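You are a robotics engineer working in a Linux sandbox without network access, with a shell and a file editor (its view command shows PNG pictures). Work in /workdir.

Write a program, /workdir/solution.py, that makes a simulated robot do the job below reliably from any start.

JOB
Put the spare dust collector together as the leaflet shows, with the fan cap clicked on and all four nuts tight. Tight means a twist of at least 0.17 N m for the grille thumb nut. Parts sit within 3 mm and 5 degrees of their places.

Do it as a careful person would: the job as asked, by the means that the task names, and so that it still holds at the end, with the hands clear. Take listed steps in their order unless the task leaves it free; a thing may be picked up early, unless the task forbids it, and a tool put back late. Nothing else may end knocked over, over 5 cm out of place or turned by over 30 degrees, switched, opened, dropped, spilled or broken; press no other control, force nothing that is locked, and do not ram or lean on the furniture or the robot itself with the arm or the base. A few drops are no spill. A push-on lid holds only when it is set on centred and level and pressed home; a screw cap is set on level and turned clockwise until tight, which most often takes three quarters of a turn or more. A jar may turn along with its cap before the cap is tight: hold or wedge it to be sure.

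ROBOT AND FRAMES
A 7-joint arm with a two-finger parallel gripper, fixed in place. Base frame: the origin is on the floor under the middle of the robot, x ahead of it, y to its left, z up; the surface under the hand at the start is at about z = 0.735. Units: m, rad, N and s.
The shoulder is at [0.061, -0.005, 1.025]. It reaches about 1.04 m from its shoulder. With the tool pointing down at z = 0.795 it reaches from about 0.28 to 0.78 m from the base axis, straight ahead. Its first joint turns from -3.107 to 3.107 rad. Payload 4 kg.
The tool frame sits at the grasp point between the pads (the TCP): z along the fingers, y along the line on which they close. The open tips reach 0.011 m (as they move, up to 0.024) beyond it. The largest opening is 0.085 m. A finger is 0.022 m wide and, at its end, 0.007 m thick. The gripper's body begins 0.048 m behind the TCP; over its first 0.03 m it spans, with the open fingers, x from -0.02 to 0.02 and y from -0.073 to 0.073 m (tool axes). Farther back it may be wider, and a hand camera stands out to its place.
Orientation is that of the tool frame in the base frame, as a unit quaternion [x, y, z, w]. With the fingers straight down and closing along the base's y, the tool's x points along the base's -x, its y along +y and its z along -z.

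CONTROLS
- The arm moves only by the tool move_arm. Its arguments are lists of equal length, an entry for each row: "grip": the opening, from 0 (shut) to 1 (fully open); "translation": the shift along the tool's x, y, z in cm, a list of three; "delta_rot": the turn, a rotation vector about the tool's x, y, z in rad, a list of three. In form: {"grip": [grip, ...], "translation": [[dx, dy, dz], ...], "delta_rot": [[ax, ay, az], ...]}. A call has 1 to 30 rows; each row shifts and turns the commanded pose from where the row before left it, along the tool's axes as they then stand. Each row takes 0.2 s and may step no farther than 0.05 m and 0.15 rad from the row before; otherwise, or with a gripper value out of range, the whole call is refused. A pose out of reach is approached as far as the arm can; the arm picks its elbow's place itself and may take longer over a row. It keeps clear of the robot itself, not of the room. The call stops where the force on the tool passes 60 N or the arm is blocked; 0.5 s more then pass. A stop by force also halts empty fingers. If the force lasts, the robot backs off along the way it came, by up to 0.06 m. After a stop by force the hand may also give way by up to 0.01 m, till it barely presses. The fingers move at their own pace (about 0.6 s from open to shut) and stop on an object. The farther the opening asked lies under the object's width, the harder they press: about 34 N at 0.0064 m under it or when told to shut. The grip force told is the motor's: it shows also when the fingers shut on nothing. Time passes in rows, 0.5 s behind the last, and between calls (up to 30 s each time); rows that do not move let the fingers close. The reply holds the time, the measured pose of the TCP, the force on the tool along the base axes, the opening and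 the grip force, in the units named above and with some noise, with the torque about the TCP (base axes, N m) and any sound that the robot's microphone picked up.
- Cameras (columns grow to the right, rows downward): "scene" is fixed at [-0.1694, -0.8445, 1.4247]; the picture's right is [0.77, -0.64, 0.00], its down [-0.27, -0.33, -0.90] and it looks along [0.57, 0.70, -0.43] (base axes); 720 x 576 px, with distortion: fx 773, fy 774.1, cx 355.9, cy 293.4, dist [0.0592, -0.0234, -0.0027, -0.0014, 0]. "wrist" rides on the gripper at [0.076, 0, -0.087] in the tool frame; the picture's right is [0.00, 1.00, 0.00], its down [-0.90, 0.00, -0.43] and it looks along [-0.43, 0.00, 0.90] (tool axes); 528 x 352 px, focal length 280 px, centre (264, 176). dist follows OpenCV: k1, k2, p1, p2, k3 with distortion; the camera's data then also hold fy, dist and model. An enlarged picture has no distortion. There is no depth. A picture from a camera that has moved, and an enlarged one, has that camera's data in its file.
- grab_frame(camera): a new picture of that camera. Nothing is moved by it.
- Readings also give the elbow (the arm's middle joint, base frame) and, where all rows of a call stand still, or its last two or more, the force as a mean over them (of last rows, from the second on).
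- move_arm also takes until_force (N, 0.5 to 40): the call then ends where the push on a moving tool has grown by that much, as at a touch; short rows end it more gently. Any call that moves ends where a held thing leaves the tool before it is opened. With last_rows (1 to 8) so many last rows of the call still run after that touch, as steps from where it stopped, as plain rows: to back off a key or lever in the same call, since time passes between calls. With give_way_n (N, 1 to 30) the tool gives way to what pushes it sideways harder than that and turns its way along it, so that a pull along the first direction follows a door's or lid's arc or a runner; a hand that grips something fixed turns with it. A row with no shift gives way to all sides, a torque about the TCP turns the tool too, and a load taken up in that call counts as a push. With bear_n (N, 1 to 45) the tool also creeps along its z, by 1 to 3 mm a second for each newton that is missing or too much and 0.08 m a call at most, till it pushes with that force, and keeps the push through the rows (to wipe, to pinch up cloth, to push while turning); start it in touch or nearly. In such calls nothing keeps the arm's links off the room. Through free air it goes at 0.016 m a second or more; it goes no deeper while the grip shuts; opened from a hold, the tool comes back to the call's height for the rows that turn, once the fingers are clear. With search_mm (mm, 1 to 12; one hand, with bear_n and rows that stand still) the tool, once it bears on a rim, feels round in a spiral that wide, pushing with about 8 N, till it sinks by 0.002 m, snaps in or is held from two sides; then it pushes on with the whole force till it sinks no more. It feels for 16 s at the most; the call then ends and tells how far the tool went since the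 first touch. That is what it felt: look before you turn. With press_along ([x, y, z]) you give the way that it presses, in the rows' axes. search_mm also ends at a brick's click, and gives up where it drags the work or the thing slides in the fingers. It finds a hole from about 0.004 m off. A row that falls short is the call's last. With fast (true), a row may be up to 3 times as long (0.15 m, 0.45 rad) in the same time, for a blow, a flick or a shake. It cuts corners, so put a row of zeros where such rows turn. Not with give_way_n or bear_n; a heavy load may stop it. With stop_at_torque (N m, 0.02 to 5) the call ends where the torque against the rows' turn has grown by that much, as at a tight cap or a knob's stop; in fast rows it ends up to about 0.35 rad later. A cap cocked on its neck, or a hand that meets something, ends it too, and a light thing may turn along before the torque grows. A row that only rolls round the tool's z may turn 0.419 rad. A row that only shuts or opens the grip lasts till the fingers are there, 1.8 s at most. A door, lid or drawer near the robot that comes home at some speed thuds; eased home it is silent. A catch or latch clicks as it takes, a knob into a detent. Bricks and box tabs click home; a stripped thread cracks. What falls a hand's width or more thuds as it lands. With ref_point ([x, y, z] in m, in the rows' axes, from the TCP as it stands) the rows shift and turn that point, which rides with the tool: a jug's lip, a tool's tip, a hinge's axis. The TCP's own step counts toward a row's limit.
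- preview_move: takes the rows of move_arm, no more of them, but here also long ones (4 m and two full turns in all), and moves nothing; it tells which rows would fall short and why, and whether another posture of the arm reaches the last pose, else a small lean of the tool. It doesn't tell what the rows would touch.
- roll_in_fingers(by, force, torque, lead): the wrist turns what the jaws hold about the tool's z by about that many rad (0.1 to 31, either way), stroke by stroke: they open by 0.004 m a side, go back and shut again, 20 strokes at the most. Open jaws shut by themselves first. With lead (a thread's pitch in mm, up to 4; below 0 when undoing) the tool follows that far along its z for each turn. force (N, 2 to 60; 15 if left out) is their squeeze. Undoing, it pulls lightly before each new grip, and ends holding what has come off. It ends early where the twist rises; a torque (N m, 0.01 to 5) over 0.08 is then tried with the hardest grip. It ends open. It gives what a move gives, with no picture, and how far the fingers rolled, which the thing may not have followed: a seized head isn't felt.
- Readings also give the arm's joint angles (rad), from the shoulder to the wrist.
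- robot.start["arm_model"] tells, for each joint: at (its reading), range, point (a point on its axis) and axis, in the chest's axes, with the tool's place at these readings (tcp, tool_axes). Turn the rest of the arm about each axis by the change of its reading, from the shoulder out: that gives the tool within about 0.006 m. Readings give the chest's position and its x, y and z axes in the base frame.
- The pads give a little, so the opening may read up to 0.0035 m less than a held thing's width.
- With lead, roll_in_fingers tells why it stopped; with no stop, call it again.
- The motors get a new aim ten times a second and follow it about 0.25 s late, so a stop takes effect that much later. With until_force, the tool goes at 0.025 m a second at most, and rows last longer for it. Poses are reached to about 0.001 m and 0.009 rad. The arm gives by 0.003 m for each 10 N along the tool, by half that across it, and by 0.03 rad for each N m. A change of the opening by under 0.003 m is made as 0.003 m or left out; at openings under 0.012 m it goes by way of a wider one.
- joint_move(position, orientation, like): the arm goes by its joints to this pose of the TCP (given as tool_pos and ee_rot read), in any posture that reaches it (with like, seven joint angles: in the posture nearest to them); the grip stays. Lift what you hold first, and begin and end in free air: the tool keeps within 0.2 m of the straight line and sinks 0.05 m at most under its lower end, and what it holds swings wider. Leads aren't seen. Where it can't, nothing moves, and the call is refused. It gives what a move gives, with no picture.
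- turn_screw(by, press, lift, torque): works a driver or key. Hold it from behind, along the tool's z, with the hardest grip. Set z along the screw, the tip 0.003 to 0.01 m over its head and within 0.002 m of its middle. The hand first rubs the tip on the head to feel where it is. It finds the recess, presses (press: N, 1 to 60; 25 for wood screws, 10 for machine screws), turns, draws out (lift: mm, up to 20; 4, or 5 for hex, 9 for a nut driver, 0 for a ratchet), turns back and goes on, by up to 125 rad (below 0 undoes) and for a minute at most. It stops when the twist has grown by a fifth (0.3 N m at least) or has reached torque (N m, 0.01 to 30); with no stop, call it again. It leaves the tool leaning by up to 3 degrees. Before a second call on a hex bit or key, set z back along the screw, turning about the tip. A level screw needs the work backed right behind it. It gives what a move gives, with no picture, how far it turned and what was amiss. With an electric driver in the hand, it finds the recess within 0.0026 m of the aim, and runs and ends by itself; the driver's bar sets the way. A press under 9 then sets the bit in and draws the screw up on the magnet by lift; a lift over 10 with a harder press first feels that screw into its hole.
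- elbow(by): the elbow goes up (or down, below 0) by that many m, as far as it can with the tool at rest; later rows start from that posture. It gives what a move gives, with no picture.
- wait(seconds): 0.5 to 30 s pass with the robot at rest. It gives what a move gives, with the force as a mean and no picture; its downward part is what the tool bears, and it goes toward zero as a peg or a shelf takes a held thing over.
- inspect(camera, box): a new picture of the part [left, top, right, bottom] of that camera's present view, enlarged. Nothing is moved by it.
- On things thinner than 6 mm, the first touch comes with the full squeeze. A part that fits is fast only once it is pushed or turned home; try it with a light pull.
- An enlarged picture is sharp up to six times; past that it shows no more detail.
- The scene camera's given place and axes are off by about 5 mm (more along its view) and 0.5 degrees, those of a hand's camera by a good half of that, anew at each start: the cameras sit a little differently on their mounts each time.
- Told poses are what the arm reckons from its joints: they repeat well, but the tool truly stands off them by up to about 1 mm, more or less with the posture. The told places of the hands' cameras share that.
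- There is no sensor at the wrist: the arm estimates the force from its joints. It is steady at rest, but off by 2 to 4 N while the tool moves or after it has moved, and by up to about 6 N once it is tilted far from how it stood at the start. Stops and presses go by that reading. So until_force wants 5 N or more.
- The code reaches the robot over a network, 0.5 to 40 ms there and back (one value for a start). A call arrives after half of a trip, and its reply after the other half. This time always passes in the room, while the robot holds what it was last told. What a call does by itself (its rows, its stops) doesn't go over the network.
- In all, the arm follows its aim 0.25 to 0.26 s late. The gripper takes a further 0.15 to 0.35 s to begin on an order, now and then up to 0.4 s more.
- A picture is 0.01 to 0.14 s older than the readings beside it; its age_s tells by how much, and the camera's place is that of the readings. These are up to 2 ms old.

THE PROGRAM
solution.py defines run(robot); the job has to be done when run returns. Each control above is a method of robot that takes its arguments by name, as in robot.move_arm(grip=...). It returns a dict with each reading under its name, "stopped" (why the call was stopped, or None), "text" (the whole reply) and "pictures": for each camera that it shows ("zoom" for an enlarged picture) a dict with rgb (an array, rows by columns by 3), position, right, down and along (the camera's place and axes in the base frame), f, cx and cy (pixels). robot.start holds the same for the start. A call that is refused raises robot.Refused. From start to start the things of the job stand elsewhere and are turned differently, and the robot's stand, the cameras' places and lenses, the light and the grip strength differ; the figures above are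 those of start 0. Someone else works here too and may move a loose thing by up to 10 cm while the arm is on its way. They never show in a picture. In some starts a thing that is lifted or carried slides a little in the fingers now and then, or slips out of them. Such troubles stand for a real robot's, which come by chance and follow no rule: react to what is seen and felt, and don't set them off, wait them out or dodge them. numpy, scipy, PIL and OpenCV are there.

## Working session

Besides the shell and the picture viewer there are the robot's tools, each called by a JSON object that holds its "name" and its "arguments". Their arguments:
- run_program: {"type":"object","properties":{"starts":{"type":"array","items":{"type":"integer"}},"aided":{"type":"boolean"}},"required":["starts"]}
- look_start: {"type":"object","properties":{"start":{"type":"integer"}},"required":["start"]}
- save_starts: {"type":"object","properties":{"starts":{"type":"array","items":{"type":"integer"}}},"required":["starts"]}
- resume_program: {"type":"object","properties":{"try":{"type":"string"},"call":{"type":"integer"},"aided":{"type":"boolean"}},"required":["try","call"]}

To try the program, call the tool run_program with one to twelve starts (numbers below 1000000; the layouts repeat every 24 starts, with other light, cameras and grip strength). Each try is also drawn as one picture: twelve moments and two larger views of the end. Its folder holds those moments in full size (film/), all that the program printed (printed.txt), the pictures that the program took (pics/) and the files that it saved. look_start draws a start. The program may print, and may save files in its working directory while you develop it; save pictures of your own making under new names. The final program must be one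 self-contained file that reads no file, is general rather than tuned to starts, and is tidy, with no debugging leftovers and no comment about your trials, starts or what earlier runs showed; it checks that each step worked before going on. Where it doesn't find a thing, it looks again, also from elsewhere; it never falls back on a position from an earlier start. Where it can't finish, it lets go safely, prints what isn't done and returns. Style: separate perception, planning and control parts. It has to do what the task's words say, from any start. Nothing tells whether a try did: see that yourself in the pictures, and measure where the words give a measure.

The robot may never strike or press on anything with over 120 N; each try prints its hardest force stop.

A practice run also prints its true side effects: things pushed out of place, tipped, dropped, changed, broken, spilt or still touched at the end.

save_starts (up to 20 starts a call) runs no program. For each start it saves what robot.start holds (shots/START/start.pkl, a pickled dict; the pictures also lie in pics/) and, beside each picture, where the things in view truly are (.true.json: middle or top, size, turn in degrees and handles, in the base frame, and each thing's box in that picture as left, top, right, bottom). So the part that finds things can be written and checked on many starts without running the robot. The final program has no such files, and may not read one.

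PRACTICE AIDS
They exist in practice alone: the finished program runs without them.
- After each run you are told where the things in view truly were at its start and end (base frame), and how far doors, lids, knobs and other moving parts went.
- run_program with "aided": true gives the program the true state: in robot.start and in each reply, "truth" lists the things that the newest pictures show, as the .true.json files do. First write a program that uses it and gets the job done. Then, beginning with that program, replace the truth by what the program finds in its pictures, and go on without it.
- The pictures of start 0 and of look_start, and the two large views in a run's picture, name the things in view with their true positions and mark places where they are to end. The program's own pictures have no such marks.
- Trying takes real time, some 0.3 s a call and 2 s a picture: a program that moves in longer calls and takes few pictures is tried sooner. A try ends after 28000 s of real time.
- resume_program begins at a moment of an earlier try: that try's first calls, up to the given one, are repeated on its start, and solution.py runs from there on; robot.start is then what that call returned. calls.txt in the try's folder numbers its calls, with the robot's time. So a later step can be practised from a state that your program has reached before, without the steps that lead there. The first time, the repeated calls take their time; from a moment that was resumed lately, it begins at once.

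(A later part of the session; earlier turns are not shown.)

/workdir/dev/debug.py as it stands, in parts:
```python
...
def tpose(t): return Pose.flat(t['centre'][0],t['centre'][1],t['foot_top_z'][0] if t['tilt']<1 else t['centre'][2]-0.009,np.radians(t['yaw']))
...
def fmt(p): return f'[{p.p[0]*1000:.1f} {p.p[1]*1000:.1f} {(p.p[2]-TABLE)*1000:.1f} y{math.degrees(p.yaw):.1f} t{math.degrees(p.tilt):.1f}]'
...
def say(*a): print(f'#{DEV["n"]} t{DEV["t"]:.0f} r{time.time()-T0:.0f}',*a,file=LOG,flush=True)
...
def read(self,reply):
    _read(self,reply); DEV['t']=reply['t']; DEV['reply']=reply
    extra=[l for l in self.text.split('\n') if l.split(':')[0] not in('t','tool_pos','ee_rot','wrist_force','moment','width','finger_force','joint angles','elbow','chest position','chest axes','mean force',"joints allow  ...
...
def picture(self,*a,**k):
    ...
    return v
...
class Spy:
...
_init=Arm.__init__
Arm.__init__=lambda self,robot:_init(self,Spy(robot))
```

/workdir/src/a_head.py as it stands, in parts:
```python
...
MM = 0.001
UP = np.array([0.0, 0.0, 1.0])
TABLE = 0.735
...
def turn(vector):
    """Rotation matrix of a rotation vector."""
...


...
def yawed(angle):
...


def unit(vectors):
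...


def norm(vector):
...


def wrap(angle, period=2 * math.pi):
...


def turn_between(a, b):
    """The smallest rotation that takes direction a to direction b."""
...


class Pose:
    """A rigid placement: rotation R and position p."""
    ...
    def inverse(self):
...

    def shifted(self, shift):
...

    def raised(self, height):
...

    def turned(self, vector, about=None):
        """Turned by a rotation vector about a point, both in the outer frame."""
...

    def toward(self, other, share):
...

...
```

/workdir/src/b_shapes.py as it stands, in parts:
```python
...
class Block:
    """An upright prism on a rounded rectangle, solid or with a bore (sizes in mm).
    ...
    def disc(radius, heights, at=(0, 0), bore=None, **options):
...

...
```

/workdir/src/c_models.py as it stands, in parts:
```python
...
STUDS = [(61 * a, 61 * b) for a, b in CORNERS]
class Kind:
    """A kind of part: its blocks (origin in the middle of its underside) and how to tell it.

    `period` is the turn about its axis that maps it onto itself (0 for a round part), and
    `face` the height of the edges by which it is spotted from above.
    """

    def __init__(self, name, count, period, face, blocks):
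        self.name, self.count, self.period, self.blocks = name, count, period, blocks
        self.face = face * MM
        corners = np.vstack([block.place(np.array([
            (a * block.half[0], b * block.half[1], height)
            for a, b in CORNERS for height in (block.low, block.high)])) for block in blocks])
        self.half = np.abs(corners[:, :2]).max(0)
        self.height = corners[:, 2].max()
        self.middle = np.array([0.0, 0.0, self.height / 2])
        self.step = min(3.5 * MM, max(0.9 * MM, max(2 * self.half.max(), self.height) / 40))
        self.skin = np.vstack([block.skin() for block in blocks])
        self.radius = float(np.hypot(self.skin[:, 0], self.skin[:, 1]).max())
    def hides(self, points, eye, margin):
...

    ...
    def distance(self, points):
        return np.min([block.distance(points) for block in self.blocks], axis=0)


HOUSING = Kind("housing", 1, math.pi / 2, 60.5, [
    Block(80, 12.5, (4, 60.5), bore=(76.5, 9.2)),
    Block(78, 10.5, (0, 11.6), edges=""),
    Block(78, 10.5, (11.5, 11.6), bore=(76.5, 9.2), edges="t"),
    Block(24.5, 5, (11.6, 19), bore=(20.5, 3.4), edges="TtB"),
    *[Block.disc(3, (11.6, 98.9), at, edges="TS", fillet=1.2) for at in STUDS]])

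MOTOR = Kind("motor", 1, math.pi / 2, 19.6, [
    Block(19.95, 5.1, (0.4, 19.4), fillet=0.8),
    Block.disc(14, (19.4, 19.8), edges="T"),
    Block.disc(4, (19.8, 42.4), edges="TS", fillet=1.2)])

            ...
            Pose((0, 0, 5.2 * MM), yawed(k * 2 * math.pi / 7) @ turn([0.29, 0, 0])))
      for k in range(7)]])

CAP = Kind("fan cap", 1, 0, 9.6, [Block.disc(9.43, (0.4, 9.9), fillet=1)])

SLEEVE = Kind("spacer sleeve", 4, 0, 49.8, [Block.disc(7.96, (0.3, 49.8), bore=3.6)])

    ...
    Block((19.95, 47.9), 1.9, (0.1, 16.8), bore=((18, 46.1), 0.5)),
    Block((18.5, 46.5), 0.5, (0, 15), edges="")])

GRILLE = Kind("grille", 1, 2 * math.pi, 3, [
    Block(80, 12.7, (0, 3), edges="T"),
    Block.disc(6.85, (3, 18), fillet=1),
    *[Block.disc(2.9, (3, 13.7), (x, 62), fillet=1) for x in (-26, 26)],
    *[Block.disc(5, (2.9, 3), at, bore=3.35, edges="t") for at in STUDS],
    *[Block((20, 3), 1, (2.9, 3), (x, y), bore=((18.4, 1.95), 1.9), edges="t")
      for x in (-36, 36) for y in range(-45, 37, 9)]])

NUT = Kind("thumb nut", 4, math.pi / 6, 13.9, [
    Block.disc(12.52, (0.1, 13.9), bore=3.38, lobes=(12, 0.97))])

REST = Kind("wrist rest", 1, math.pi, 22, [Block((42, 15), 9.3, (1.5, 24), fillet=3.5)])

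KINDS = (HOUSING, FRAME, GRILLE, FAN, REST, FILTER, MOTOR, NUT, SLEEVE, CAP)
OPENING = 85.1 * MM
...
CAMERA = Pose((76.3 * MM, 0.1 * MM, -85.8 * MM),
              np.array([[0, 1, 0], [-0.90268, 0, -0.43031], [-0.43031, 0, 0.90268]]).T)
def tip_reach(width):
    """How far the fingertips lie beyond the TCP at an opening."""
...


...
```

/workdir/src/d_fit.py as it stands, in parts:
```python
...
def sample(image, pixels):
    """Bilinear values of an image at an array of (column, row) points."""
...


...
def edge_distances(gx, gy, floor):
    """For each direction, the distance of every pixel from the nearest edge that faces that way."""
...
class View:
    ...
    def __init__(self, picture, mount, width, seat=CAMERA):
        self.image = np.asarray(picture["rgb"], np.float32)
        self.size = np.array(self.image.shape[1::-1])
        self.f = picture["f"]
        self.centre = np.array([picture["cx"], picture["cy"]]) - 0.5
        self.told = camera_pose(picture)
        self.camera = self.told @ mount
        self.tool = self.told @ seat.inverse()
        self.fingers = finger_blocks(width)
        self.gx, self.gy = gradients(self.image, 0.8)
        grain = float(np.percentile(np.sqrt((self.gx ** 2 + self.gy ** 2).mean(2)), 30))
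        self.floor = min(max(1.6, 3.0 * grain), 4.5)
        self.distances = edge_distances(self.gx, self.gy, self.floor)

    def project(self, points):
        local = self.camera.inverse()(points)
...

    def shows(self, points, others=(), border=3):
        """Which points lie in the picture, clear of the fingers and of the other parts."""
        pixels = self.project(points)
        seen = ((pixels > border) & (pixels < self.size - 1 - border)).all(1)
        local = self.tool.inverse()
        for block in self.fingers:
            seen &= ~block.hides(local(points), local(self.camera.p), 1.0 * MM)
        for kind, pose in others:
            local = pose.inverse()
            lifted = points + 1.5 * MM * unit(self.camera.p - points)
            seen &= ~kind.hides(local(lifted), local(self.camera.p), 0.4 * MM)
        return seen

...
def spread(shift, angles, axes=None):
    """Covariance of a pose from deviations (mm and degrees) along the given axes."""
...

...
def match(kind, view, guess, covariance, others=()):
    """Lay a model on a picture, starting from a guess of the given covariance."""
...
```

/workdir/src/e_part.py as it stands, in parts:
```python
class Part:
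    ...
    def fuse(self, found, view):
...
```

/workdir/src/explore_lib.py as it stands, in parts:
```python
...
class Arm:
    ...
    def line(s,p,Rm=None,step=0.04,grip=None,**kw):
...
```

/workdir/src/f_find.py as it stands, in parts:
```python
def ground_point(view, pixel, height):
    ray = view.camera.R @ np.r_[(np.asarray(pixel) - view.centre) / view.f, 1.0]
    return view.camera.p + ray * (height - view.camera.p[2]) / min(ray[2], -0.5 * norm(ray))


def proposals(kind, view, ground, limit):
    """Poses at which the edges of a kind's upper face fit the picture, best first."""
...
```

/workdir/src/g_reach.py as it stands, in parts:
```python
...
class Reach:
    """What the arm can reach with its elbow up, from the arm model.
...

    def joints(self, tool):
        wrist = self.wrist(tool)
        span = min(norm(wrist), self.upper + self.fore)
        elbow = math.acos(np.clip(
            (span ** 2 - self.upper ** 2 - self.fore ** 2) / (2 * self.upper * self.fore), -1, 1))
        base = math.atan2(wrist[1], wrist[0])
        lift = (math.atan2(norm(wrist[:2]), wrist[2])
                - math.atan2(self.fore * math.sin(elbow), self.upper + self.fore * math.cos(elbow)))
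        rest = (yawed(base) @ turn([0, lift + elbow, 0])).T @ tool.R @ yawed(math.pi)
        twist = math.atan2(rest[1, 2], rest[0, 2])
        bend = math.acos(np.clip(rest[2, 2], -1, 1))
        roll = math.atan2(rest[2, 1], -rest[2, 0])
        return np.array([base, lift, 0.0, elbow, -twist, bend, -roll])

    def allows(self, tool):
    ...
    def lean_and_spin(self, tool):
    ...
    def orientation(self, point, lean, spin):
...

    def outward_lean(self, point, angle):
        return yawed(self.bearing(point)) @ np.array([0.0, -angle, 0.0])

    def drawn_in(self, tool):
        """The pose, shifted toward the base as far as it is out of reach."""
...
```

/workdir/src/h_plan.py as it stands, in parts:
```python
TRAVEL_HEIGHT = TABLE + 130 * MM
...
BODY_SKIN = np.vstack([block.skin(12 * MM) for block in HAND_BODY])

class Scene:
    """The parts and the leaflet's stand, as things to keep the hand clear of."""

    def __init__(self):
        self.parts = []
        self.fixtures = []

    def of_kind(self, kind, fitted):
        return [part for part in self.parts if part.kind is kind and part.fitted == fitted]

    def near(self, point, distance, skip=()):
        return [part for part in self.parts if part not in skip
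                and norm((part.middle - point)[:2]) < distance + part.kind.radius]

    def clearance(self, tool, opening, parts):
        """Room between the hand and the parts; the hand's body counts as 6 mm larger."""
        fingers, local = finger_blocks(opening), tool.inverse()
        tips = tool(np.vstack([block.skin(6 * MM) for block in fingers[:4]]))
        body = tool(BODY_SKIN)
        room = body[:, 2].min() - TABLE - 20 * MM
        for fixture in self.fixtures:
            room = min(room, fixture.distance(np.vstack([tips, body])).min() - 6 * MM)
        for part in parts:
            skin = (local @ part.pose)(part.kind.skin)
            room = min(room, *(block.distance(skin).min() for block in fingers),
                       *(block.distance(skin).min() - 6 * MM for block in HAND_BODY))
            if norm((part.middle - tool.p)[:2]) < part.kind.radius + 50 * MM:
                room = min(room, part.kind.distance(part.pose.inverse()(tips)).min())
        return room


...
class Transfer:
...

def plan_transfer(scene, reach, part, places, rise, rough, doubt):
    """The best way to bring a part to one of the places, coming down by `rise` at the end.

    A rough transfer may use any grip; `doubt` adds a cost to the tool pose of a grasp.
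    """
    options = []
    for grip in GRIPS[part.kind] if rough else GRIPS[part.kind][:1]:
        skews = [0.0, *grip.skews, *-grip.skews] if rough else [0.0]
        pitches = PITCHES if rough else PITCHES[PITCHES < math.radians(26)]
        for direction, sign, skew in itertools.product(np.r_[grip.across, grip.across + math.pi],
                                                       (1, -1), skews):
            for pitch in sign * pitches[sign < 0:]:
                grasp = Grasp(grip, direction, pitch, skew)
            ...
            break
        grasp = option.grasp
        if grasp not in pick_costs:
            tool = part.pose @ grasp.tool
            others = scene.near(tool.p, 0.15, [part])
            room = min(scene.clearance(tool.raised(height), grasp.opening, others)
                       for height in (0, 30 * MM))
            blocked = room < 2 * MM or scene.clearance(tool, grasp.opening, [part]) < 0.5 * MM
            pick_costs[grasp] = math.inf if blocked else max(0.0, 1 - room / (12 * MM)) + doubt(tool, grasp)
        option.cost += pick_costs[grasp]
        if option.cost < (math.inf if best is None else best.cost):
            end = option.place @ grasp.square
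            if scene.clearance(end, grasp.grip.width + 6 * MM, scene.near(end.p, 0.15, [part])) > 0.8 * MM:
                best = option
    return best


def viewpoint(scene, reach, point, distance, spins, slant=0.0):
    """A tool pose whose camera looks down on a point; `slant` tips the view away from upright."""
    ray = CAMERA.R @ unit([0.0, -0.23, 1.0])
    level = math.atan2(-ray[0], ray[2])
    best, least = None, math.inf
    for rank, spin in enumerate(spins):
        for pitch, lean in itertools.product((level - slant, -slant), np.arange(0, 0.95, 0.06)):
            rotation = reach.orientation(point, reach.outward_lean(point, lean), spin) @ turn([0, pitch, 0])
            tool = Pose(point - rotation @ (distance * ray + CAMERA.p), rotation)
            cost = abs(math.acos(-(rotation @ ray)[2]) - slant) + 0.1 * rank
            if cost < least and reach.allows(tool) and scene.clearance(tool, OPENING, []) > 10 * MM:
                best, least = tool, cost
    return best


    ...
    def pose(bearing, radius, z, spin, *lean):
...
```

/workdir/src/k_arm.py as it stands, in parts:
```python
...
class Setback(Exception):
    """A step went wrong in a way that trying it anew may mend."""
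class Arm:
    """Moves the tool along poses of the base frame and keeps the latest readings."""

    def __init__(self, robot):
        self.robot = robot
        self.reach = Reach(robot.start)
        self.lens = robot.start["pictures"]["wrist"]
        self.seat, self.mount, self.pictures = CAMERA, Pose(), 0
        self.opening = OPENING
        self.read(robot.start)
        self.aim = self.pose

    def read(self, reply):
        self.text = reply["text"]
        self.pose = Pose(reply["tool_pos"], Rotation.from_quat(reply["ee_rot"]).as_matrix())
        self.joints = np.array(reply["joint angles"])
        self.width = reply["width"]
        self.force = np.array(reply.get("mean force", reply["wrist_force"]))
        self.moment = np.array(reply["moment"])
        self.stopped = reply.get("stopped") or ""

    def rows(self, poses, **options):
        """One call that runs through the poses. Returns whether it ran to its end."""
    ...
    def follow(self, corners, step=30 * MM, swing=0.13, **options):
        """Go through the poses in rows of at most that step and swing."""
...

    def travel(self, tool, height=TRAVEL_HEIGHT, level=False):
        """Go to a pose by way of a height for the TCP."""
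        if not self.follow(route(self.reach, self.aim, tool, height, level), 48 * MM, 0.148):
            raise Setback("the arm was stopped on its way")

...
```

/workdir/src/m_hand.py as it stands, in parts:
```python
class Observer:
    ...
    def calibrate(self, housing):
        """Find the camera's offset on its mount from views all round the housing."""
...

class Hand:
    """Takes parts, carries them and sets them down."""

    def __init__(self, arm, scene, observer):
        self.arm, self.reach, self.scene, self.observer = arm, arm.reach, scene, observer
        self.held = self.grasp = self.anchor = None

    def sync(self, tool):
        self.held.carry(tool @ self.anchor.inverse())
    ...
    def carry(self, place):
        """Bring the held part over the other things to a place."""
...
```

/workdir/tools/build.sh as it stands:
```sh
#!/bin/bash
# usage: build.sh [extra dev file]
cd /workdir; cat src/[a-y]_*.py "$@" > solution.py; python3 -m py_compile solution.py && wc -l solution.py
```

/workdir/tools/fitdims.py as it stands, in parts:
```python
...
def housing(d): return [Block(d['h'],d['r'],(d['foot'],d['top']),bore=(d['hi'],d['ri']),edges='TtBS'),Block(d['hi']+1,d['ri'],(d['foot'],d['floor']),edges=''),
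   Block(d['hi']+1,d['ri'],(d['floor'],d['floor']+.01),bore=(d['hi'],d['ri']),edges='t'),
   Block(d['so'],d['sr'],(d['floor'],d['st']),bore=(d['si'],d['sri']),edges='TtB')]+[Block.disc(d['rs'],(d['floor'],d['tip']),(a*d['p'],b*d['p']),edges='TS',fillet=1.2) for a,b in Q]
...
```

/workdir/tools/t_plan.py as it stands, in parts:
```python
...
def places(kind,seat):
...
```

View /workdir/view/s.png

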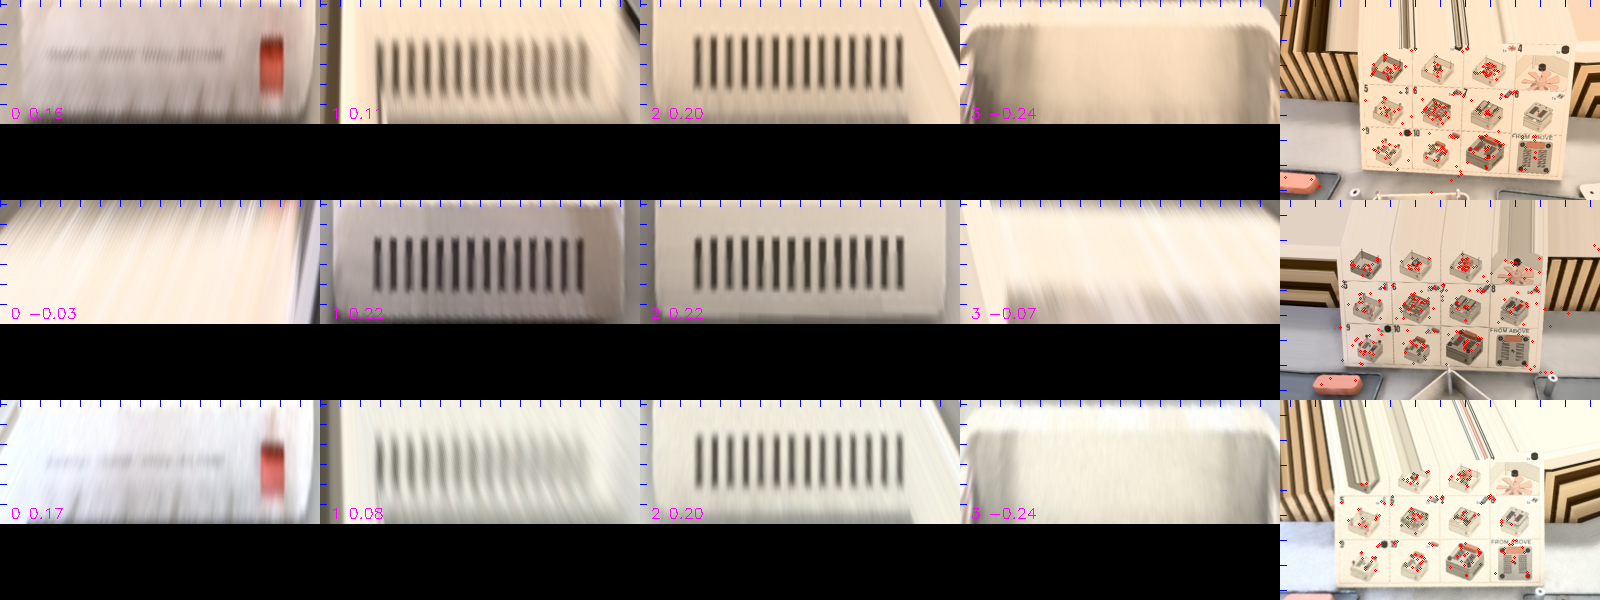

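```bash
cd /workdir
python3 - <<'EOF'
import re
p='/workdir/src/c_models.py'; s=open(p).read()
s=s.replace('''    `period` is the turn about its axis that maps it onto itself (0 for a round part), and
    `face` the height of the edges by which it is spotted from above.
    """

    def __init__(self, name, count, period, face, blocks):
        self.name, self.count, self.period, self.blocks = name, count, period, blocks
        self.face = face * MM
''','''    `period` is the turn about its axis that maps it onto itself (0 for a round part), `face`
    the height of the edges by which it is spotted from above, and `tones` names the tone
    that it has at some of its points.
    """

    def __init__(self, name, count, period, face, blocks, **tones):
        self.name, self.count, self.period, self.blocks = name, count, period, blocks
        self.face = face * MM
        self.tones = {tone: np.array(points) * MM for tone, points in tones.items()}
''')
s=s.replace('''        return np.min([block.distance(points) for block in self.blocks], axis=0)

''','''        return np.min([block.distance(points) for block in self.blocks], axis=0)

    def alike(self, pose, most=24):
        """The poses in which the part fills the same room as in this one."""
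        count = min(most, round(2 * math.pi / self.period)) if self.period else most
        return [pose @ Pose(R=yawed(2 * math.pi * k / count)) for k in range(count)]


def circle(radius, height, count=8):
    return [(radius * math.cos(angle), radius * math.sin(angle), height)
            for angle in (np.arange(count) + 0.5) * 2 * math.pi / count]

''')
s=s.replace('''    Block.disc(4, (19.8, 42.4), edges="TS", fillet=1.2)])''','''    Block.disc(4, (19.8, 42.4), edges="TS", fillet=1.2)], dark=circle(20, 19.4, 4))''')
s=s.replace('''      for k in range(7)]])''','''      for k in range(7)]], red=circle(9, 17))''')
s=s.replace('''[Block.disc(9.43, (0.4, 9.9), fillet=1)])''','''[Block.disc(9.43, (0.4, 9.9), fillet=1)], dark=circle(5.5, 9.9))''')
s=s.replace('''[Block.disc(7.96, (0.3, 49.8), bore=3.6)])''','''[Block.disc(7.96, (0.3, 49.8), bore=3.6)],
              light=circle(5.8, 49.8), dark=circle(1, 49.8))''')
s=s.replace('''    Block((18.5, 46.5), 0.5, (0, 15), edges="")])''','''    Block((18.5, 46.5), 0.5, (0, 15), edges="")],
    teal=[(x, y, 16.8) for x in (-19, 19) for y in range(-40, 41, 10)])''')
s=s.replace('''      for x in (-36, 36) for y in range(-45, 37, 9)]])''','''      for x in (-36, 36) for y in range(-45, 37, 9)]],
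    dark=[(x, -45, 3) for x in (-46, -36, -26, 26, 36, 46)],
    light=[(x, 45, 3) for x in (-46, -36, -26, 26, 36, 46)])''')
s=s.replace('''lobes=(12, 0.97))])''','''lobes=(12, 0.97))], dark=circle(8, 13.9))''')
s=s.replace('''(1.5, 24), fillet=3.5)])''','''(1.5, 24), fillet=3.5)],
            red=[(x, y, 24) for x in (-30, 0, 30) for y in (-7, 7)])''')
open(p,'w').write(s)

p='/workdir/src/d_fit.py'; s=open(p).read()
s=s.replace('''        self.distances = edge_distances(self.gx, self.gy, self.floor)
''','''        self.distances = edge_distances(self.gx, self.gy, self.floor)
        self.white = float(np.percentile(self.image.mean(2), 92))
''')
s=s.replace('''    def shows(self, points, others=(), border=3):''','''    def rays(self, pixels):
        local = (np.asarray(pixels) - self.centre) / self.f
        return unit(np.concatenate([local, np.ones_like(local[..., :1])], -1)) @ self.camera.R.T

    def colours(self, points):
        return sample(self.image, self.project(points))

    def shows(self, points, others=(), border=3):''')
open(p,'w').write(s)

p='/workdir/src/f_find.py'; s=open(p).read()
s=s.replace('''    ray = view.camera.R @ np.r_[(np.asarray(pixel) - view.centre) / view.f, 1.0]
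    return view.camera.p + ray * (height - view.camera.p[2]) / min(ray[2], -0.5 * norm(ray))''','''    ray = view.rays(pixel)
    return view.camera.p + ray * (height - view.camera.p[2]) / min(ray[2], -0.5)''')
s+='''

TONES = {"dark": lambda r, g, b: r + g + b < 2.0,
         "light": lambda r, g, b: r + g + b > 2.2,
         "red": lambda r, g, b: r > 1.15 * max(g, b) and r > 0.7,
         "teal": lambda r, g, b: g > 1.08 * r}


def has_tones(kind, pose, view):
    for tone, points in kind.tones.items():
        points = pose(points)
        points = points[view.shows(points)]
        if not len(points) or not TONES[tone](*np.median(view.colours(points), axis=0) / view.white):
            return False
    return True


class Sighting(Part):
    """Something in a picture that may be a part."""

    def __init__(self, kind, found, view):
        super().__init__(kind, found.pose, found.covariance + spread(1, 0.5))
        self.merit = found.support + 0.3 * found.share
        self.eye = view.camera.p

    def clashes(self, part):
        """Whether it lies in a part's place, or behind that part."""
        local = part.pose.inverse()
        points = local(self.pose(self.kind.skin * (0.8, 0.8, 1)))
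        corner = min(part.kind.half.min(), part.kind.blocks[0].radius)
        inside = Block.depth(points, part.kind.half, corner) < 0
        face = local(self.pose([(0, 0, self.kind.face)]))
        return inside.any() or part.kind.hides(face, local(self.eye), 0.0).any()


def sightings(kind, view):
    """All in a picture that has the edges and the tones of a kind of part."""
    ground, doubt = (7, 5) if kind is GRILLE else (2, 2.5)
    poses = proposals(kind, view, TABLE + ground * MM, kind.count + (6 if kind.radius < 0.02 else 2))
    if kind is GRILLE:
        poses += [pose @ Pose(R=yawed(math.pi)) for pose in poses]
    matches = [match(kind, view, pose, spread((2, 2, doubt), (2, 2, 3))) for pose in poses]
    return [Sighting(kind, found, view) for found in matches
            if found.support > 0.55 and found.share > 0.4 and has_tones(kind, found.pose, view)]


def wall_sign(wall, view):
    """+1 if the wall on a housing pose's -y side bears the switch, -1 if it has vents, else 0."""
    row = wall(np.array([(x, -80, 32) for x in np.arange(-50, 50, 0.5)]) * MM)
    switch = wall(np.array([(x, -80, z) for x in (54, 56, 58) for z in (30, 33, 36)]) * MM)
    if unit(view.camera.p - switch[0]) @ wall.R[:, 1] > -0.13 or not view.shows(np.vstack([row, switch])).all():
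        return 0
    colours = view.colours(row)
    red, green, _ = np.median(view.colours(switch), axis=0) / colours.mean(0)
    grey = colours.mean(1)
    stripes = abs(np.exp(2j * math.pi * np.arange(len(grey)) / 15.5) @ (grey / grey.mean() - 1)) / len(grey)
    return int(red > 1.3 * green) - int(stripes > 0.025)


def stereo_points(left, right):
    """Points in space that two views both show."""
    features = [cv2.SIFT_create().detectAndCompute(view.image.mean(2).astype(np.uint8), None)
                for view in (left, right)]
    if min(len(keys) for keys, _ in features) < 10:
        return np.zeros((0, 3))
    pairs = cv2.BFMatcher().knnMatch(features[0][1], features[1][1], k=2)
    pixels = np.array([(features[0][0][best.queryIdx].pt, features[1][0][best.trainIdx].pt)
                       for best, other in pairs if best.distance < 0.7 * other.distance]).reshape(-1, 2, 2)
    first, second = left.rays(pixels[:, 0]), right.rays(pixels[:, 1])
    base, normal = right.camera.p - left.camera.p, np.cross(first, second)
    depth = (np.cross(base, second) * normal).sum(1) / np.maximum((normal ** 2).sum(1), 1e-9)
    good = (np.abs(unit(normal) @ base) < 3 * MM) & (depth > 0.1) & (depth < 0.7)
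    return (left.camera.p + first * depth[:, None])[good]


def leaflet_stand(points):
    """A block round the leaning board on which most of the points lie, or None."""
    points, board = points[points[:, 2] > TABLE + 15 * MM], []
    random = np.random.default_rng(0)
    for _ in range(400 if len(points) > 30 else 0):
        a, b, c = random.choice(points, 3, replace=False)
        normal = unit(np.cross(b - a, c - a))
        near = points[np.abs((points - a) @ normal) < 4 * MM]
        if 0.15 < abs(normal[2]) < 0.8 and len(near) > len(board):
            board = near
    if len(board) < 30:
        return None
    board = board[(np.linalg.norm(board[:, None] - board, axis=2) < 40 * MM).sum(1) > 3]
    middle = board.mean(0)
    normal = np.linalg.svd(board - middle)[2][2]
    normal *= np.sign(normal[2])
    across = unit(np.cross(UP, normal))
    slope = np.cross(normal, across)
    foot = Pose(middle - slope * (middle[2] - TABLE) / slope[2], np.c_[across, slope, normal])
    span = foot.inverse()(board)[:, 0] / MM
    low, high = min(span.min() - 35, span.max() - 400), max(span.max() + 35, span.min() + 400)
    return Block(((high - low) / 2, 175), 0, (-60, 2), place=foot @ Pose(((low + high) / 2 * MM, 0.17, 0)))


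class Ground:
    """A map of the table: 0 where it was seen smooth, 1 at edges such as a tray's rim, 2 unseen."""

    CELL, CORNER = 2 * MM, np.array([0.0, -1.0])

    def __init__(self):
        self.map = np.full((1000, 550), 2, np.uint8)

    def cells(self, points):
        cells = np.round((np.asarray(points)[..., :2] - self.CORNER) / self.CELL).astype(int)
        cells = np.clip(cells, 0, np.array(self.map.shape[::-1]) - 1)
        return cells[..., 1], cells[..., 0]

    def add(self, view):
        edges = (view.distances.min(0) < 2.5).astype(np.uint8)
        edges[-12:] = 2
        lens = np.array([[view.f, 0, view.centre[0]], [0, view.f, view.centre[1]], [0, 0, 1]])
        plane = view.camera.inverse() @ Pose(np.r_[self.CORNER, TABLE + 7 * MM])
        seen = cv2.warpPerspective(edges, lens @ np.c_[plane.R[:, :2] * self.CELL, plane.p],
                                   self.map.shape[::-1], flags=cv2.INTER_NEAREST | cv2.WARP_INVERSE_MAP,
                                   borderValue=2)
        self.map = np.minimum(self.map, seen)

    def roughness(self, points):
        return float(self.map[self.cells(points)].mean())

    def mark(self, points):
        """Note that something was met at these places."""
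        self.map[self.cells(points)] = 8
'''
open(p,'w').write(s)
EOF
```

```text
(no output)
```

```bash
cd /workdir && python3 - <<'EOF'
p='/workdir/src/f_find.py'; s=open(p).read()
s=s.replace('''        inside = Block.depth(points, part.kind.half, corner) < 0
''','''        inside = ((Block.depth(points, part.kind.half, corner) < 0)
                  & (np.hypot(points[:, 0], points[:, 1]) < part.kind.radius))
''')
open(p,'w').write(s)

p='/workdir/src/g_reach.py'; s=open(p).read()
s=s.replace('''    def joints(self, tool):''','''    def point(self, bearing, radius, z):
        return np.r_[self.shoulder[:2] + radius * yawed(bearing)[:2, 0], z]

    def joints(self, tool):''')
s=s.replace('''    def outward_lean(self''','''    def upright(self, point, spin):
        return Pose(point, self.orientation(point, np.zeros(3), spin))

    def outward_lean(self''')
open(p,'w').write(s)

p='/workdir/src/h_plan.py'; s=open(p).read()
a=s.index('class Scene:'); b=s.index('    def near(')
s=s[:a]+'''class Scene:
    """What is known of the parts, the table and the leaflet's stand."""

    def __init__(self):
        self.parts = []
        self.stand = None
        self.ground = Ground()

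    def of_kind(self, kind, fitted):
        return [part for part in self.parts if part.kind is kind and part.fitted == fitted]

    def missing(self, extra=()):
        known = [part.kind for part in (*self.parts, *extra)]
        return [kind for kind in KINDS if known.count(kind) < kind.count]

    def pick_out(self, seen):
        """The best of the sightings that fill gaps in the scene and leave room for each other."""
        chosen = []
        for one in sorted(seen, key=lambda one: (KINDS.index(one.kind), -one.merit)):
            drawn = self.stand is not None and self.stand.hides(one.middle[None], one.eye, 0.0)[0]
            if (one.kind in self.missing(chosen) and not drawn
                    and not any(one.clashes(part) for part in self.parts + chosen)):
                chosen.append(one)
        return chosen

    def stand_distance(self, points):
        return math.inf if self.stand is None else self.stand.distance(points).min()

'''+s[b:]
s=s.replace('''        room = body[:, 2].min() - TABLE - 20 * MM
        for fixture in self.fixtures:
            room = min(room, fixture.distance(np.vstack([tips, body])).min() - 6 * MM)
''','''        room = min(body[:, 2].min() - TABLE - 20 * MM, self.stand_distance(tips) - 3 * MM,
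                   self.stand_distance(body) - 6 * MM)
''')
s=s.replace('''def plan_transfer(scene, reach, part, places, rise, rough, doubt):
    """The best way to bring a part to one of the places, coming down by `rise` at the end.

    A rough transfer may use any grip; `doubt` adds a cost to the tool pose of a grasp.
    """''','''def footprints(tool, opening):
    """Points all over the two fingertips."""
    return tool(np.array([(x * MM, side * (opening / 2 + y * MM), tip_reach(opening))
                          for side in (-1, 1) for x in range(-12, 13, 2) for y in range(0, 10, 2)]))


def plan_transfer(scene, reach, part, places, rise, rough):
    """The best way to bring a part to one of the places, coming down by `rise` at the end.

    A rough transfer may use any grip and lean the tool far.
    """''')
s=s.replace('''            pick_costs[grasp] = math.inf if blocked else max(0.0, 1 - room / (12 * MM)) + doubt(tool, grasp)
''','''            tips = footprints(tool, grasp.opening)
            weight = 2.0 if tips[:, 2].min() < TABLE + 12 * MM else 0.1
            pick_costs[grasp] = math.inf if blocked else (
                max(0.0, 1 - room / (12 * MM)) + weight * scene.ground.roughness(tips))
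''')
a=s.index('def viewpoint(')
s=s[:a]+'''def free_spots(scene, reach, part, known):
    """Smooth, empty places within easy reach for a part; `known` is a point over the table."""
    hull = cv2.convexHull(np.array([known[:2], *(other.middle[:2] for other in scene.parts)], np.float32))
    size = part.kind.radius + 8 * MM
    disc = np.array([(x, y, 0) for x in np.arange(-size, size, 3 * MM) for y in np.arange(-size, size, 3 * MM)
                     if math.hypot(x, y) < size])
    spots = []
    for bearing, radius in itertools.product(np.arange(-1.1, 1.1, 0.05), np.arange(0.34, 0.63, 0.02)):
        spot = reach.point(bearing, radius, TABLE)
        room = min(norm((other.middle - spot)[:2]) - other.kind.radius - size
                   for other in scene.parts if other is not part)
        if room > 15 * MM and cv2.pointPolygonTest(hull, tuple(spot[:2]), True) > -size:
            rough = scene.ground.roughness(spot + disc)
            if rough < 0.02:
                spots.append((30 * rough + 0.3 * norm(spot - part.middle) + abs(radius - 0.48)
                              - 4 * min(room, 50 * MM), spot))
    return [spot for _, spot in sorted(spots, key=lambda spot: spot[0])]


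def screwing_pose(reach, stud, spin, rise=0.0):
    """The upright tool pose that holds a nut down on the grille at a stud."""
    return reach.upright(np.r_[stud[:2], TABLE + 91 * MM + tip_reach(24 * MM) + rise], spin)


def studs_in_reach(reach, housing):
    return all(reach.allows(screwing_pose(reach, housing((x * MM, y * MM, 0)), 0.0, 20 * MM))
               for x, y in STUDS)


def nearer_places(scene, reach, housing):
    """Places to which the housing can be slid so that all its nuts can be turned, best first."""
    outline = np.c_[Block.outline(np.full(2, 84 * MM), 16 * MM, 4 * MM)[0], np.zeros(4 * 40)]
    others = scene.near(housing.middle, 0.2, [housing])
    inward, places = reach.bearing(housing.middle) + math.pi, []
    for angle, twist in itertools.product(np.arange(-0.8, 0.9, 0.2), (0.0, -0.12, 0.12, -0.24, 0.24)):
        for way in np.arange(5, 130, 3) * MM:
            place = housing.pose.shifted(way * yawed(inward + angle)[:, 0]).turned(twist * UP)
            if studs_in_reach(reach, place.shifted(-3 * MM * yawed(inward)[:, 0])):
                swept = np.vstack([housing.pose.toward(place, share)(outline) for share in (0.3, 0.65, 1)])
                blocked = sum((other.kind.distance(other.pose.inverse()(swept + 10 * MM * UP)) < 0).any()
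                              for other in others)
                places.append((way + 0.03 * abs(twist) + blocked + 0.2 * scene.ground.roughness(swept), place))
                break
    return [place for _, place in sorted(places, key=lambda place: place[0])]


def viewpoint(scene, reach, point, distance, spins, look):
    """A tool pose whose camera sees a point along `look`, leaning outward as far as it has to."""
    ray = CAMERA.R @ unit([0.0, -0.23, 1.0])
    options = itertools.product(np.arange(0, 1.3, 0.06), range(len(spins)))
    for lean, rank in sorted(options, key=lambda option: option[0] + 0.1 * option[1]):
        upright = reach.upright(point, spins[rank]).R
        rotation = turn_between(upright @ ray, turn(reach.outward_lean(point, lean)) @ look) @ upright
        tool = Pose(point - rotation @ (distance * ray + CAMERA.p), rotation)
        if reach.allows(tool) and scene.clearance(tool, OPENING, scene.near(tool.p, 0.1)) > 15 * MM:
            return tool
    return None


def survey_points(reach, radii, spacing):
    """Points on arcs round the base, to and fro."""
    return [reach.point(bearing, radius, TABLE) for k, radius in enumerate(radii)
            for bearing in np.linspace(-1, 1, 1 + round(2 * radius / spacing)) * (-1) ** k]


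def route(scene, reach, start, end, height, load=None):
    """Poses that rise to the height, swing round the base clear of the stand and come down again.

    `load` holds the points of a carried part in the tool frame; such a part is kept level.
    """
    level = load is not None

    def chart(tool):
        lean, spin = reach.lean_and_spin(tool)
        bearing = reach.bearing(tool.p)
        lean = yawed(-bearing - level * spin) @ lean
        return np.array([bearing, reach.radius(tool.p), tool.p[2], spin, lean[0], lean[1]])

    def pose(bearing, radius, z, spin, *lean):
        point = reach.point(bearing, radius, z)
        lean = yawed(bearing + level * spin) @ np.r_[lean, 0.0]
        return reach.drawn_in(Pose(point, reach.orientation(point, lean, spin)))

    def between(a, b):
        change = b - a
        way = norm([change[0] * max(a[1], b[1]), change[1], change[2]])
        swing = abs(change[0] + change[3]) + norm(change[4:]) + abs(change[0]) * norm(a[4:])
        count = math.ceil(max(way / (40 * MM), swing / 0.14) - 1e-6)
        return [pose(*(a + change * (k + 1) / count)) for k in range(count)]

    outline = np.vstack([BODY_SKIN[::3], footprints(Pose(), OPENING)[::6], *([load[::3]] if level else [])])
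    first, last = (chart(tool.raised(max(0.0, height - tool.p[2]))) for tool in (start, end))
    room = min(15 * MM, *(scene.stand_distance(pose(*corner)(outline)) - MM for corner in (first, last)))
    for radius in (math.inf, 0.7, 0.6, 0.5):
        inner = [np.r_[corner[0], min(corner[1], radius), corner[2:]] for corner in (first, last)]
        swing = between(first, inner[0]) + between(*inner) + between(inner[1], last)
        if all(scene.stand_distance(tool(outline)) > room for tool in swing):
            break
    return (between(chart(start), first) + swing + between(last, chart(end)))[:-1] + [end]
'''
s=s.replace('''    outline = np.c_[Block.outline(np.full(2, 84 * MM), 16 * MM, 4 * MM)[0], np.zeros(4 * 40)]
''','''    outline = np.pad(Block.outline(np.full(2, 84 * MM), 16 * MM, 4 * MM)[0], ((0, 0), (0, 1)))
''')
open(p,'w').write(s)

p='/workdir/src/k_arm.py'; s=open(p).read()
s=s.replace('''    def __init__(self, robot):
        self.robot = robot
''','''    def __init__(self, robot, scene):
        self.robot, self.scene = robot, scene
''')
s=s.replace('''        self.opening = OPENING
        self.read(''','''        self.opening, self.heard = OPENING, ""
        self.read(''')
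s=s.replace('''        self.stopped = reply.get("stopped") or ""
''','''        self.stopped = reply.get("stopped") or ""
        self.heard += "".join(line for line in self.text.splitlines() if line.startswith("heard"))
''')
s=s.replace('''    def travel(self, tool, height=TRAVEL_HEIGHT, level=False):
        """Go to a pose by way of a height for the TCP."""
        if not self.follow(route(self.reach, self.aim, tool, height, level), 48 * MM, 0.148):''','''    def travel(self, tool, height=TRAVEL_HEIGHT + 30 * MM, load=None):
        """Go to a pose by way of a height for the TCP."""
        if not self.follow(route(self.scene, self.reach, self.aim, tool, height, load), 48 * MM, 0.148):''')
open(p,'w').write(s)
EOF
cat > src/l_observer.py <<'EOF'


SURVEYS = ((0.42, 1.57, (0.55, 0.80), 0.18), (0.32, -1.57, (0.40, 0.62, 0.84), 0.15))


class Observer:
    """Brings the hand camera to things and keeps the scene's estimates up to date."""

    def __init__(self, arm, scene):
        self.arm, self.reach, self.scene = arm, arm.reach, scene

    def match(self, part, view, search):
        others = [(other.kind, other.pose) for other in self.scene.near(part.middle, 0.13, [part])]
        return match(part.kind, view, part.pose, search, others)

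    def sight(self, part, search, margin=8 * MM):
        """Take a picture of a part from where the camera is and lay its model on it."""
        view = self.arm.picture(part.pose(part.kind.skin), margin)
        return self.match(part, view, search), view

    def look_at(self, point, distance, spins=None, look=-UP):
        if spins is None:
            spin = self.reach.lean_and_spin(self.arm.aim)[1]
            spins = sorted((0.0, -1.3, 1.3, -2.3, 2.3), key=lambda other: abs(other - spin))
        tool = viewpoint(self.scene, self.reach, point, distance, spins, look)
        if tool is not None:
            self.arm.travel(tool)
        return tool is not None

    def search(self, kinds, points, distance, spins=None, thorough=False):
        """Look at the points for missing parts of these kinds. Returns whether all are found."""
        def wanted(extra=()):
            return [kind for kind in self.scene.missing(extra) if kind in kinds]

        seen = []
        for point in points:
            if not wanted(() if thorough else self.scene.pick_out(seen)):
                break
            if self.look_at(point, distance, spins):
                view = self.arm.picture()
                self.scene.ground.add(view)
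                seen += [one for kind in wanted() for one in sightings(kind, view)]
        self.scene.parts += self.scene.pick_out(seen)
        return not wanted()

    def survey(self, kinds, near=None):
        """Search the whole table, or outward from a point, and then more closely."""
        for distance, spin, radii, spacing in SURVEYS:
            points = survey_points(self.reach, radii, spacing)
            if near is not None:
                points = [near, *sorted(points, key=lambda point: norm(point - near))]
            if self.search(kinds, points, distance, (spin, -spin), thorough=near is None):
                return True
        return False

    def find_stand(self, housing):
        """Measure the leaflet's stand, which leans behind the housing, from pairs of views."""
        for offset in (0.0, 0.3, -0.3):
            views = []
            for side in (-0.05, 0.05):
                bearing = self.reach.bearing(housing.middle) + offset + side
                point = self.reach.point(bearing, self.reach.radius(housing.middle) + 0.25, TABLE + 0.13)
                if self.look_at(point, 0.44, (0.0,), unit(1.2 * yawed(bearing)[:, 0] - UP)):
                    views.append(self.arm.picture([point], 0.22))
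            if len(views) == 2:
                self.scene.stand = leaflet_stand(stereo_points(*views))
                if self.scene.stand is not None:
                    return

    def study(self, housing):
        """Go round the housing to calibrate the camera and to tell the wall with the switch."""
        seen, signs = [], np.zeros(4)
        for slant in (0.55, 0.8):
            outward = [housing.pose.yaw + (k - 1) * math.pi / 2 for k in range(4)]
            sides = [wrap(angle - self.reach.bearing(housing.middle)) for angle in outward]
            spin = self.reach.lean_and_spin(self.arm.aim)[1]
            for k in np.argsort(np.array(sides) * -math.copysign(1, spin)):
                look = -math.sin(slant) * yawed(outward[k])[:, 0] - math.cos(slant) * UP
                if self.look_at(housing.middle, 0.33, [np.clip(sides[k], -2.3, 2.3)], look):
                    found, view = self.sight(housing, spread(5, 1.5), 15 * MM)
                    found = match(HOUSING, view, found.pose, spread(2, 1))
                    if found.support > 0.6:
                        seen.append((view, found))
                        signs += [wall_sign(wall, view) for wall in HOUSING.alike(found.pose)]
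            if len(seen) >= 3 and (signs.max() > 0 or (signs < 0).sum() == 3):
                self.arm.mount, pose = calibrate(housing.pose, seen)
                housing.pose = HOUSING.alike(pose)[signs.argmax()]
                return
        raise Setback("the housing does not show well enough")

    def follow_assembly(self, base, views):
        """Measure a fitted part anew and move all that is assembled along with it."""
        before, base.covariance = base.pose, spread((3, 3, 0.5), (0.15, 0.15, 2))
        seen = False
        for view in views:
            found = self.match(base, view, spread((3, 3, 1.5), (0.5, 0.5, 2)))
            if found.support > 0.55 and found.share > 0.05:
                base.fuse(found, view)
                seen = True
        motion = base.pose @ before.inverse()
        for part in self.scene.parts:
            if part.fitted and part is not base:
                part.carry(motion)
        return seen
EOF
python3 - <<'EOF'
p='/workdir/src/m_hand.py'; s=open(p).read()
s='\n\n'+s[s.index('class Hand:'):]
open(p,'w').write(s)
p='/workdir/dev/debug.py'; s=open(p).read()
s=s.replace("Arm.__init__=lambda self,robot:_init(self,Spy(robot))","Arm.__init__=lambda self,robot,scene:_init(self,Spy(robot),scene)")
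open(p,'w').write(s)
EOF
cat > dev/collect3.py <<'EOF'

def run(robot):
    scene=Scene(); arm=Arm(robot,scene); obs=Observer(arm,scene); reach=arm.reach
    ok=obs.survey([HOUSING],reach.point(0.1,0.58,TABLE)); H=scene.parts[0]; H.fitted=True; say('housing',ok,fmt(H.pose),H.merit)
    obs.find_stand(H); say('stand',scene.stand and (scene.stand.place.p,scene.stand.half,np.degrees(scene.stand.place.tilt)))
    obs.study(H); say('housing',fmt(H.pose),'mount',arm.mount.p*1000)
    scene.ground=Ground(); say('SURVEY')
    ok=obs.survey(KINDS); say('survey',ok)
    pickle.dump(dict(parts=[(p.kind.name,p.pose.p,p.pose.R,p.merit) for p in scene.parts],ground=scene.ground.map,stand=scene.stand and (scene.stand.place.p,scene.stand.place.R,scene.stand.half)),open('scene.pkl','wb'))
EOF
tools/build.sh dev/debug.py dev/collect3.py
python3 - <<'EOF'
exec(open('/workdir/tools/dev.py').read())
for s in range(24):
    st=pickle.load(open(f'/workdir/shots/{s}/start.pkl','rb')); reach=Reach(st)
    T=json.load(open(sorted(glob.glob(f'/workdir/shots/{s}/pics/*scene*.true.json'))[0])); T=T['things'] if isinstance(T,dict) else T
    b=[reach.bearing(t['centre']) for t in T]; r=[reach.radius(t['centre']) for t in T]
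    H=[t for t in T if 'hous' in t['name']][0]
    print(s,'b %.2f %.2f r %.2f %.2f'%(min(b),max(b),min(r),max(r)),'H b %.2f r %.2f yaw %.0f'%(reach.bearing(H['centre']),reach.radius(H['centre']),H['yaw']),studs_in_reach(reach,tpose(H)),np.array(st['tool_pos']))
EOF
```

```text
1589 solution.py
0 b -0.29 0.91 r 0.46 0.87 H b 0.29 r 0.62 yaw -173 True [0.43 0.22 1.07]
1 b -0.54 0.94 r 0.48 0.84 H b 0.26 r 0.51 yaw 137 True [0.53 0.14 1.08]
2 b -0.49 0.84 r 0.33 0.84 H b 0.32 r 0.53 yaw 174 True [0.34 0.31 1.08]
3 b -0.55 0.95 r 0.51 0.84 H b 0.23 r 0.57 yaw -164 True [0.45 0.1  1.05]
4 b -0.38 1.02 r 0.37 0.85 H b 0.40 r 0.63 yaw -16 False [ 0.53 -0.1   1.03]
5 b -0.76 0.97 r 0.39 0.81 H b 0.19 r 0.59 yaw -17 True [0.48 0.25 1.07]
6 b -0.59 0.90 r 0.45 0.81 H b 0.13 r 0.59 yaw 146 True [0.42 0.18 1.05]
7 b -0.54 0.86 r 0.45 0.84 H b 0.30 r 0.54 yaw -89 True [0.4  0.27 0.99]
8 b -0.78 0.50 r 0.38 0.85 H b -0.14 r 0.49 yaw 13 True [ 0.34 -0.36  1.03]
9 b -0.65 0.66 r 0.45 0.85 H b 0.01 r 0.65 yaw 139 False [ 0.36 -0.29  1.04]
10 b -0.53 0.80 r 0.54 0.84 H b 0.19 r 0.54 yaw -42 True [0.34 0.31 1.01]
11 b -0.40 0.94 r 0.48 0.87 H b 0.40 r 0.59 yaw -96 True [0.48 0.25 1.05]
12 b -0.51 1.05 r 0.41 0.87 H b 0.37 r 0.60 yaw 20 True [ 0.52 -0.08  1.02]
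13 b -0.43 0.93 r 0.37 0.84 H b 0.22 r 0.60 yaw -1 True [0.36 0.28 1.  ]
14 b -0.64 0.85 r 0.51 0.81 H b 0.20 r 0.55 yaw -174 True [0.49 0.24 1.02]
15 b -0.56 0.82 r 0.36 0.84 H b 0.32 r 0.50 yaw 132 True [0.52 0.04 1.03]
16 b -0.23 1.12 r 0.41 0.85 H b 0.49 r 0.56 yaw -38 True [0.44 0.31 1.06]
17 b -0.57 0.87 r 0.47 0.81 H b 0.16 r 0.47 yaw 118 True [0.54 0.04 1.02]
18 b -0.40 0.80 r 0.51 0.85 H b 0.20 r 0.66 yaw 164 False [ 0.45 -0.1   1.04]
19 b -0.73 0.81 r 0.42 0.78 H b 0.11 r 0.57 yaw 2 True [0.45 0.16 1.07]
20 b -0.17 1.08 r 0.49 0.98 H b 0.56 r 0.66 yaw -153 False [0.47 0.   1.08]
21 b -0.55 0.91 r 0.50 0.81 H b 0.14 r 0.56 yaw -116 True [0.48 0.   1.06]
22 b -0.26 0.98 r 0.49 0.91 H b 0.47 r 0.54 yaw 2 True [0.44 0.13 1.01]
23 b -0.56 0.84 r 0.36 0.81 H b 0.20 r 0.55 yaw -22 True [0.53 0.15 0.99]
```

```bash
cd /workdir && python3 - <<'EOF'
p='/workdir/src/h_plan.py'; s=open(p).read()
s=s.replace('''def survey_points(reach, radii, spacing):
    """Points on arcs round the base, to and fro."""
    return [reach.point(bearing, radius, TABLE) for k, radius in enumerate(radii)
            for bearing in np.linspace(-1, 1, 1 + round(2 * radius / spacing)) * (-1) ** k]
''','''def survey_points(scene, reach, radii, span, spacing):
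    """Points on arcs round the base, to and fro on both sides of the housing."""
    middle = reach.bearing(scene.parts[0].middle) if scene.parts else 0.0
    return [reach.point(middle + side * (-1) ** k, radius, TABLE) for k, radius in enumerate(radii)
            for side in np.linspace(-span, span, 1 + round(2 * span * radius / spacing))]
''')
open(p,'w').write(s)
p='/workdir/src/l_observer.py'; s=open(p).read()
s=s.replace("SURVEYS = ((0.42, 1.57, (0.55, 0.80), 0.18), (0.32, -1.57, (0.40, 0.62, 0.84), 0.15))","""# Camera distance, spin, and the arcs' radii, span and spacing, for a first and a closer search.
SURVEYS = ((0.42, 1.57, (0.53, 0.80), 0.85, 0.17), (0.32, -1.57, (0.40, 0.62, 0.84), 1.15, 0.15))""")
s=s.replace('''        for distance, spin, radii, spacing in SURVEYS:
            points = survey_points(self.reach, radii, spacing)''','''        for distance, spin, *arcs in SURVEYS:
            points = survey_points(self.scene, self.reach, *arcs)''')
open(p,'w').write(s)
EOF
tools/build.sh dev/debug.py dev/collect3.py; free -m
```

```text
1591 solution.py
               total        used        free      shared  buff/cache   available
Mem:            3984         291        3588          13         323        3692
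Swap:              0           0           0
```

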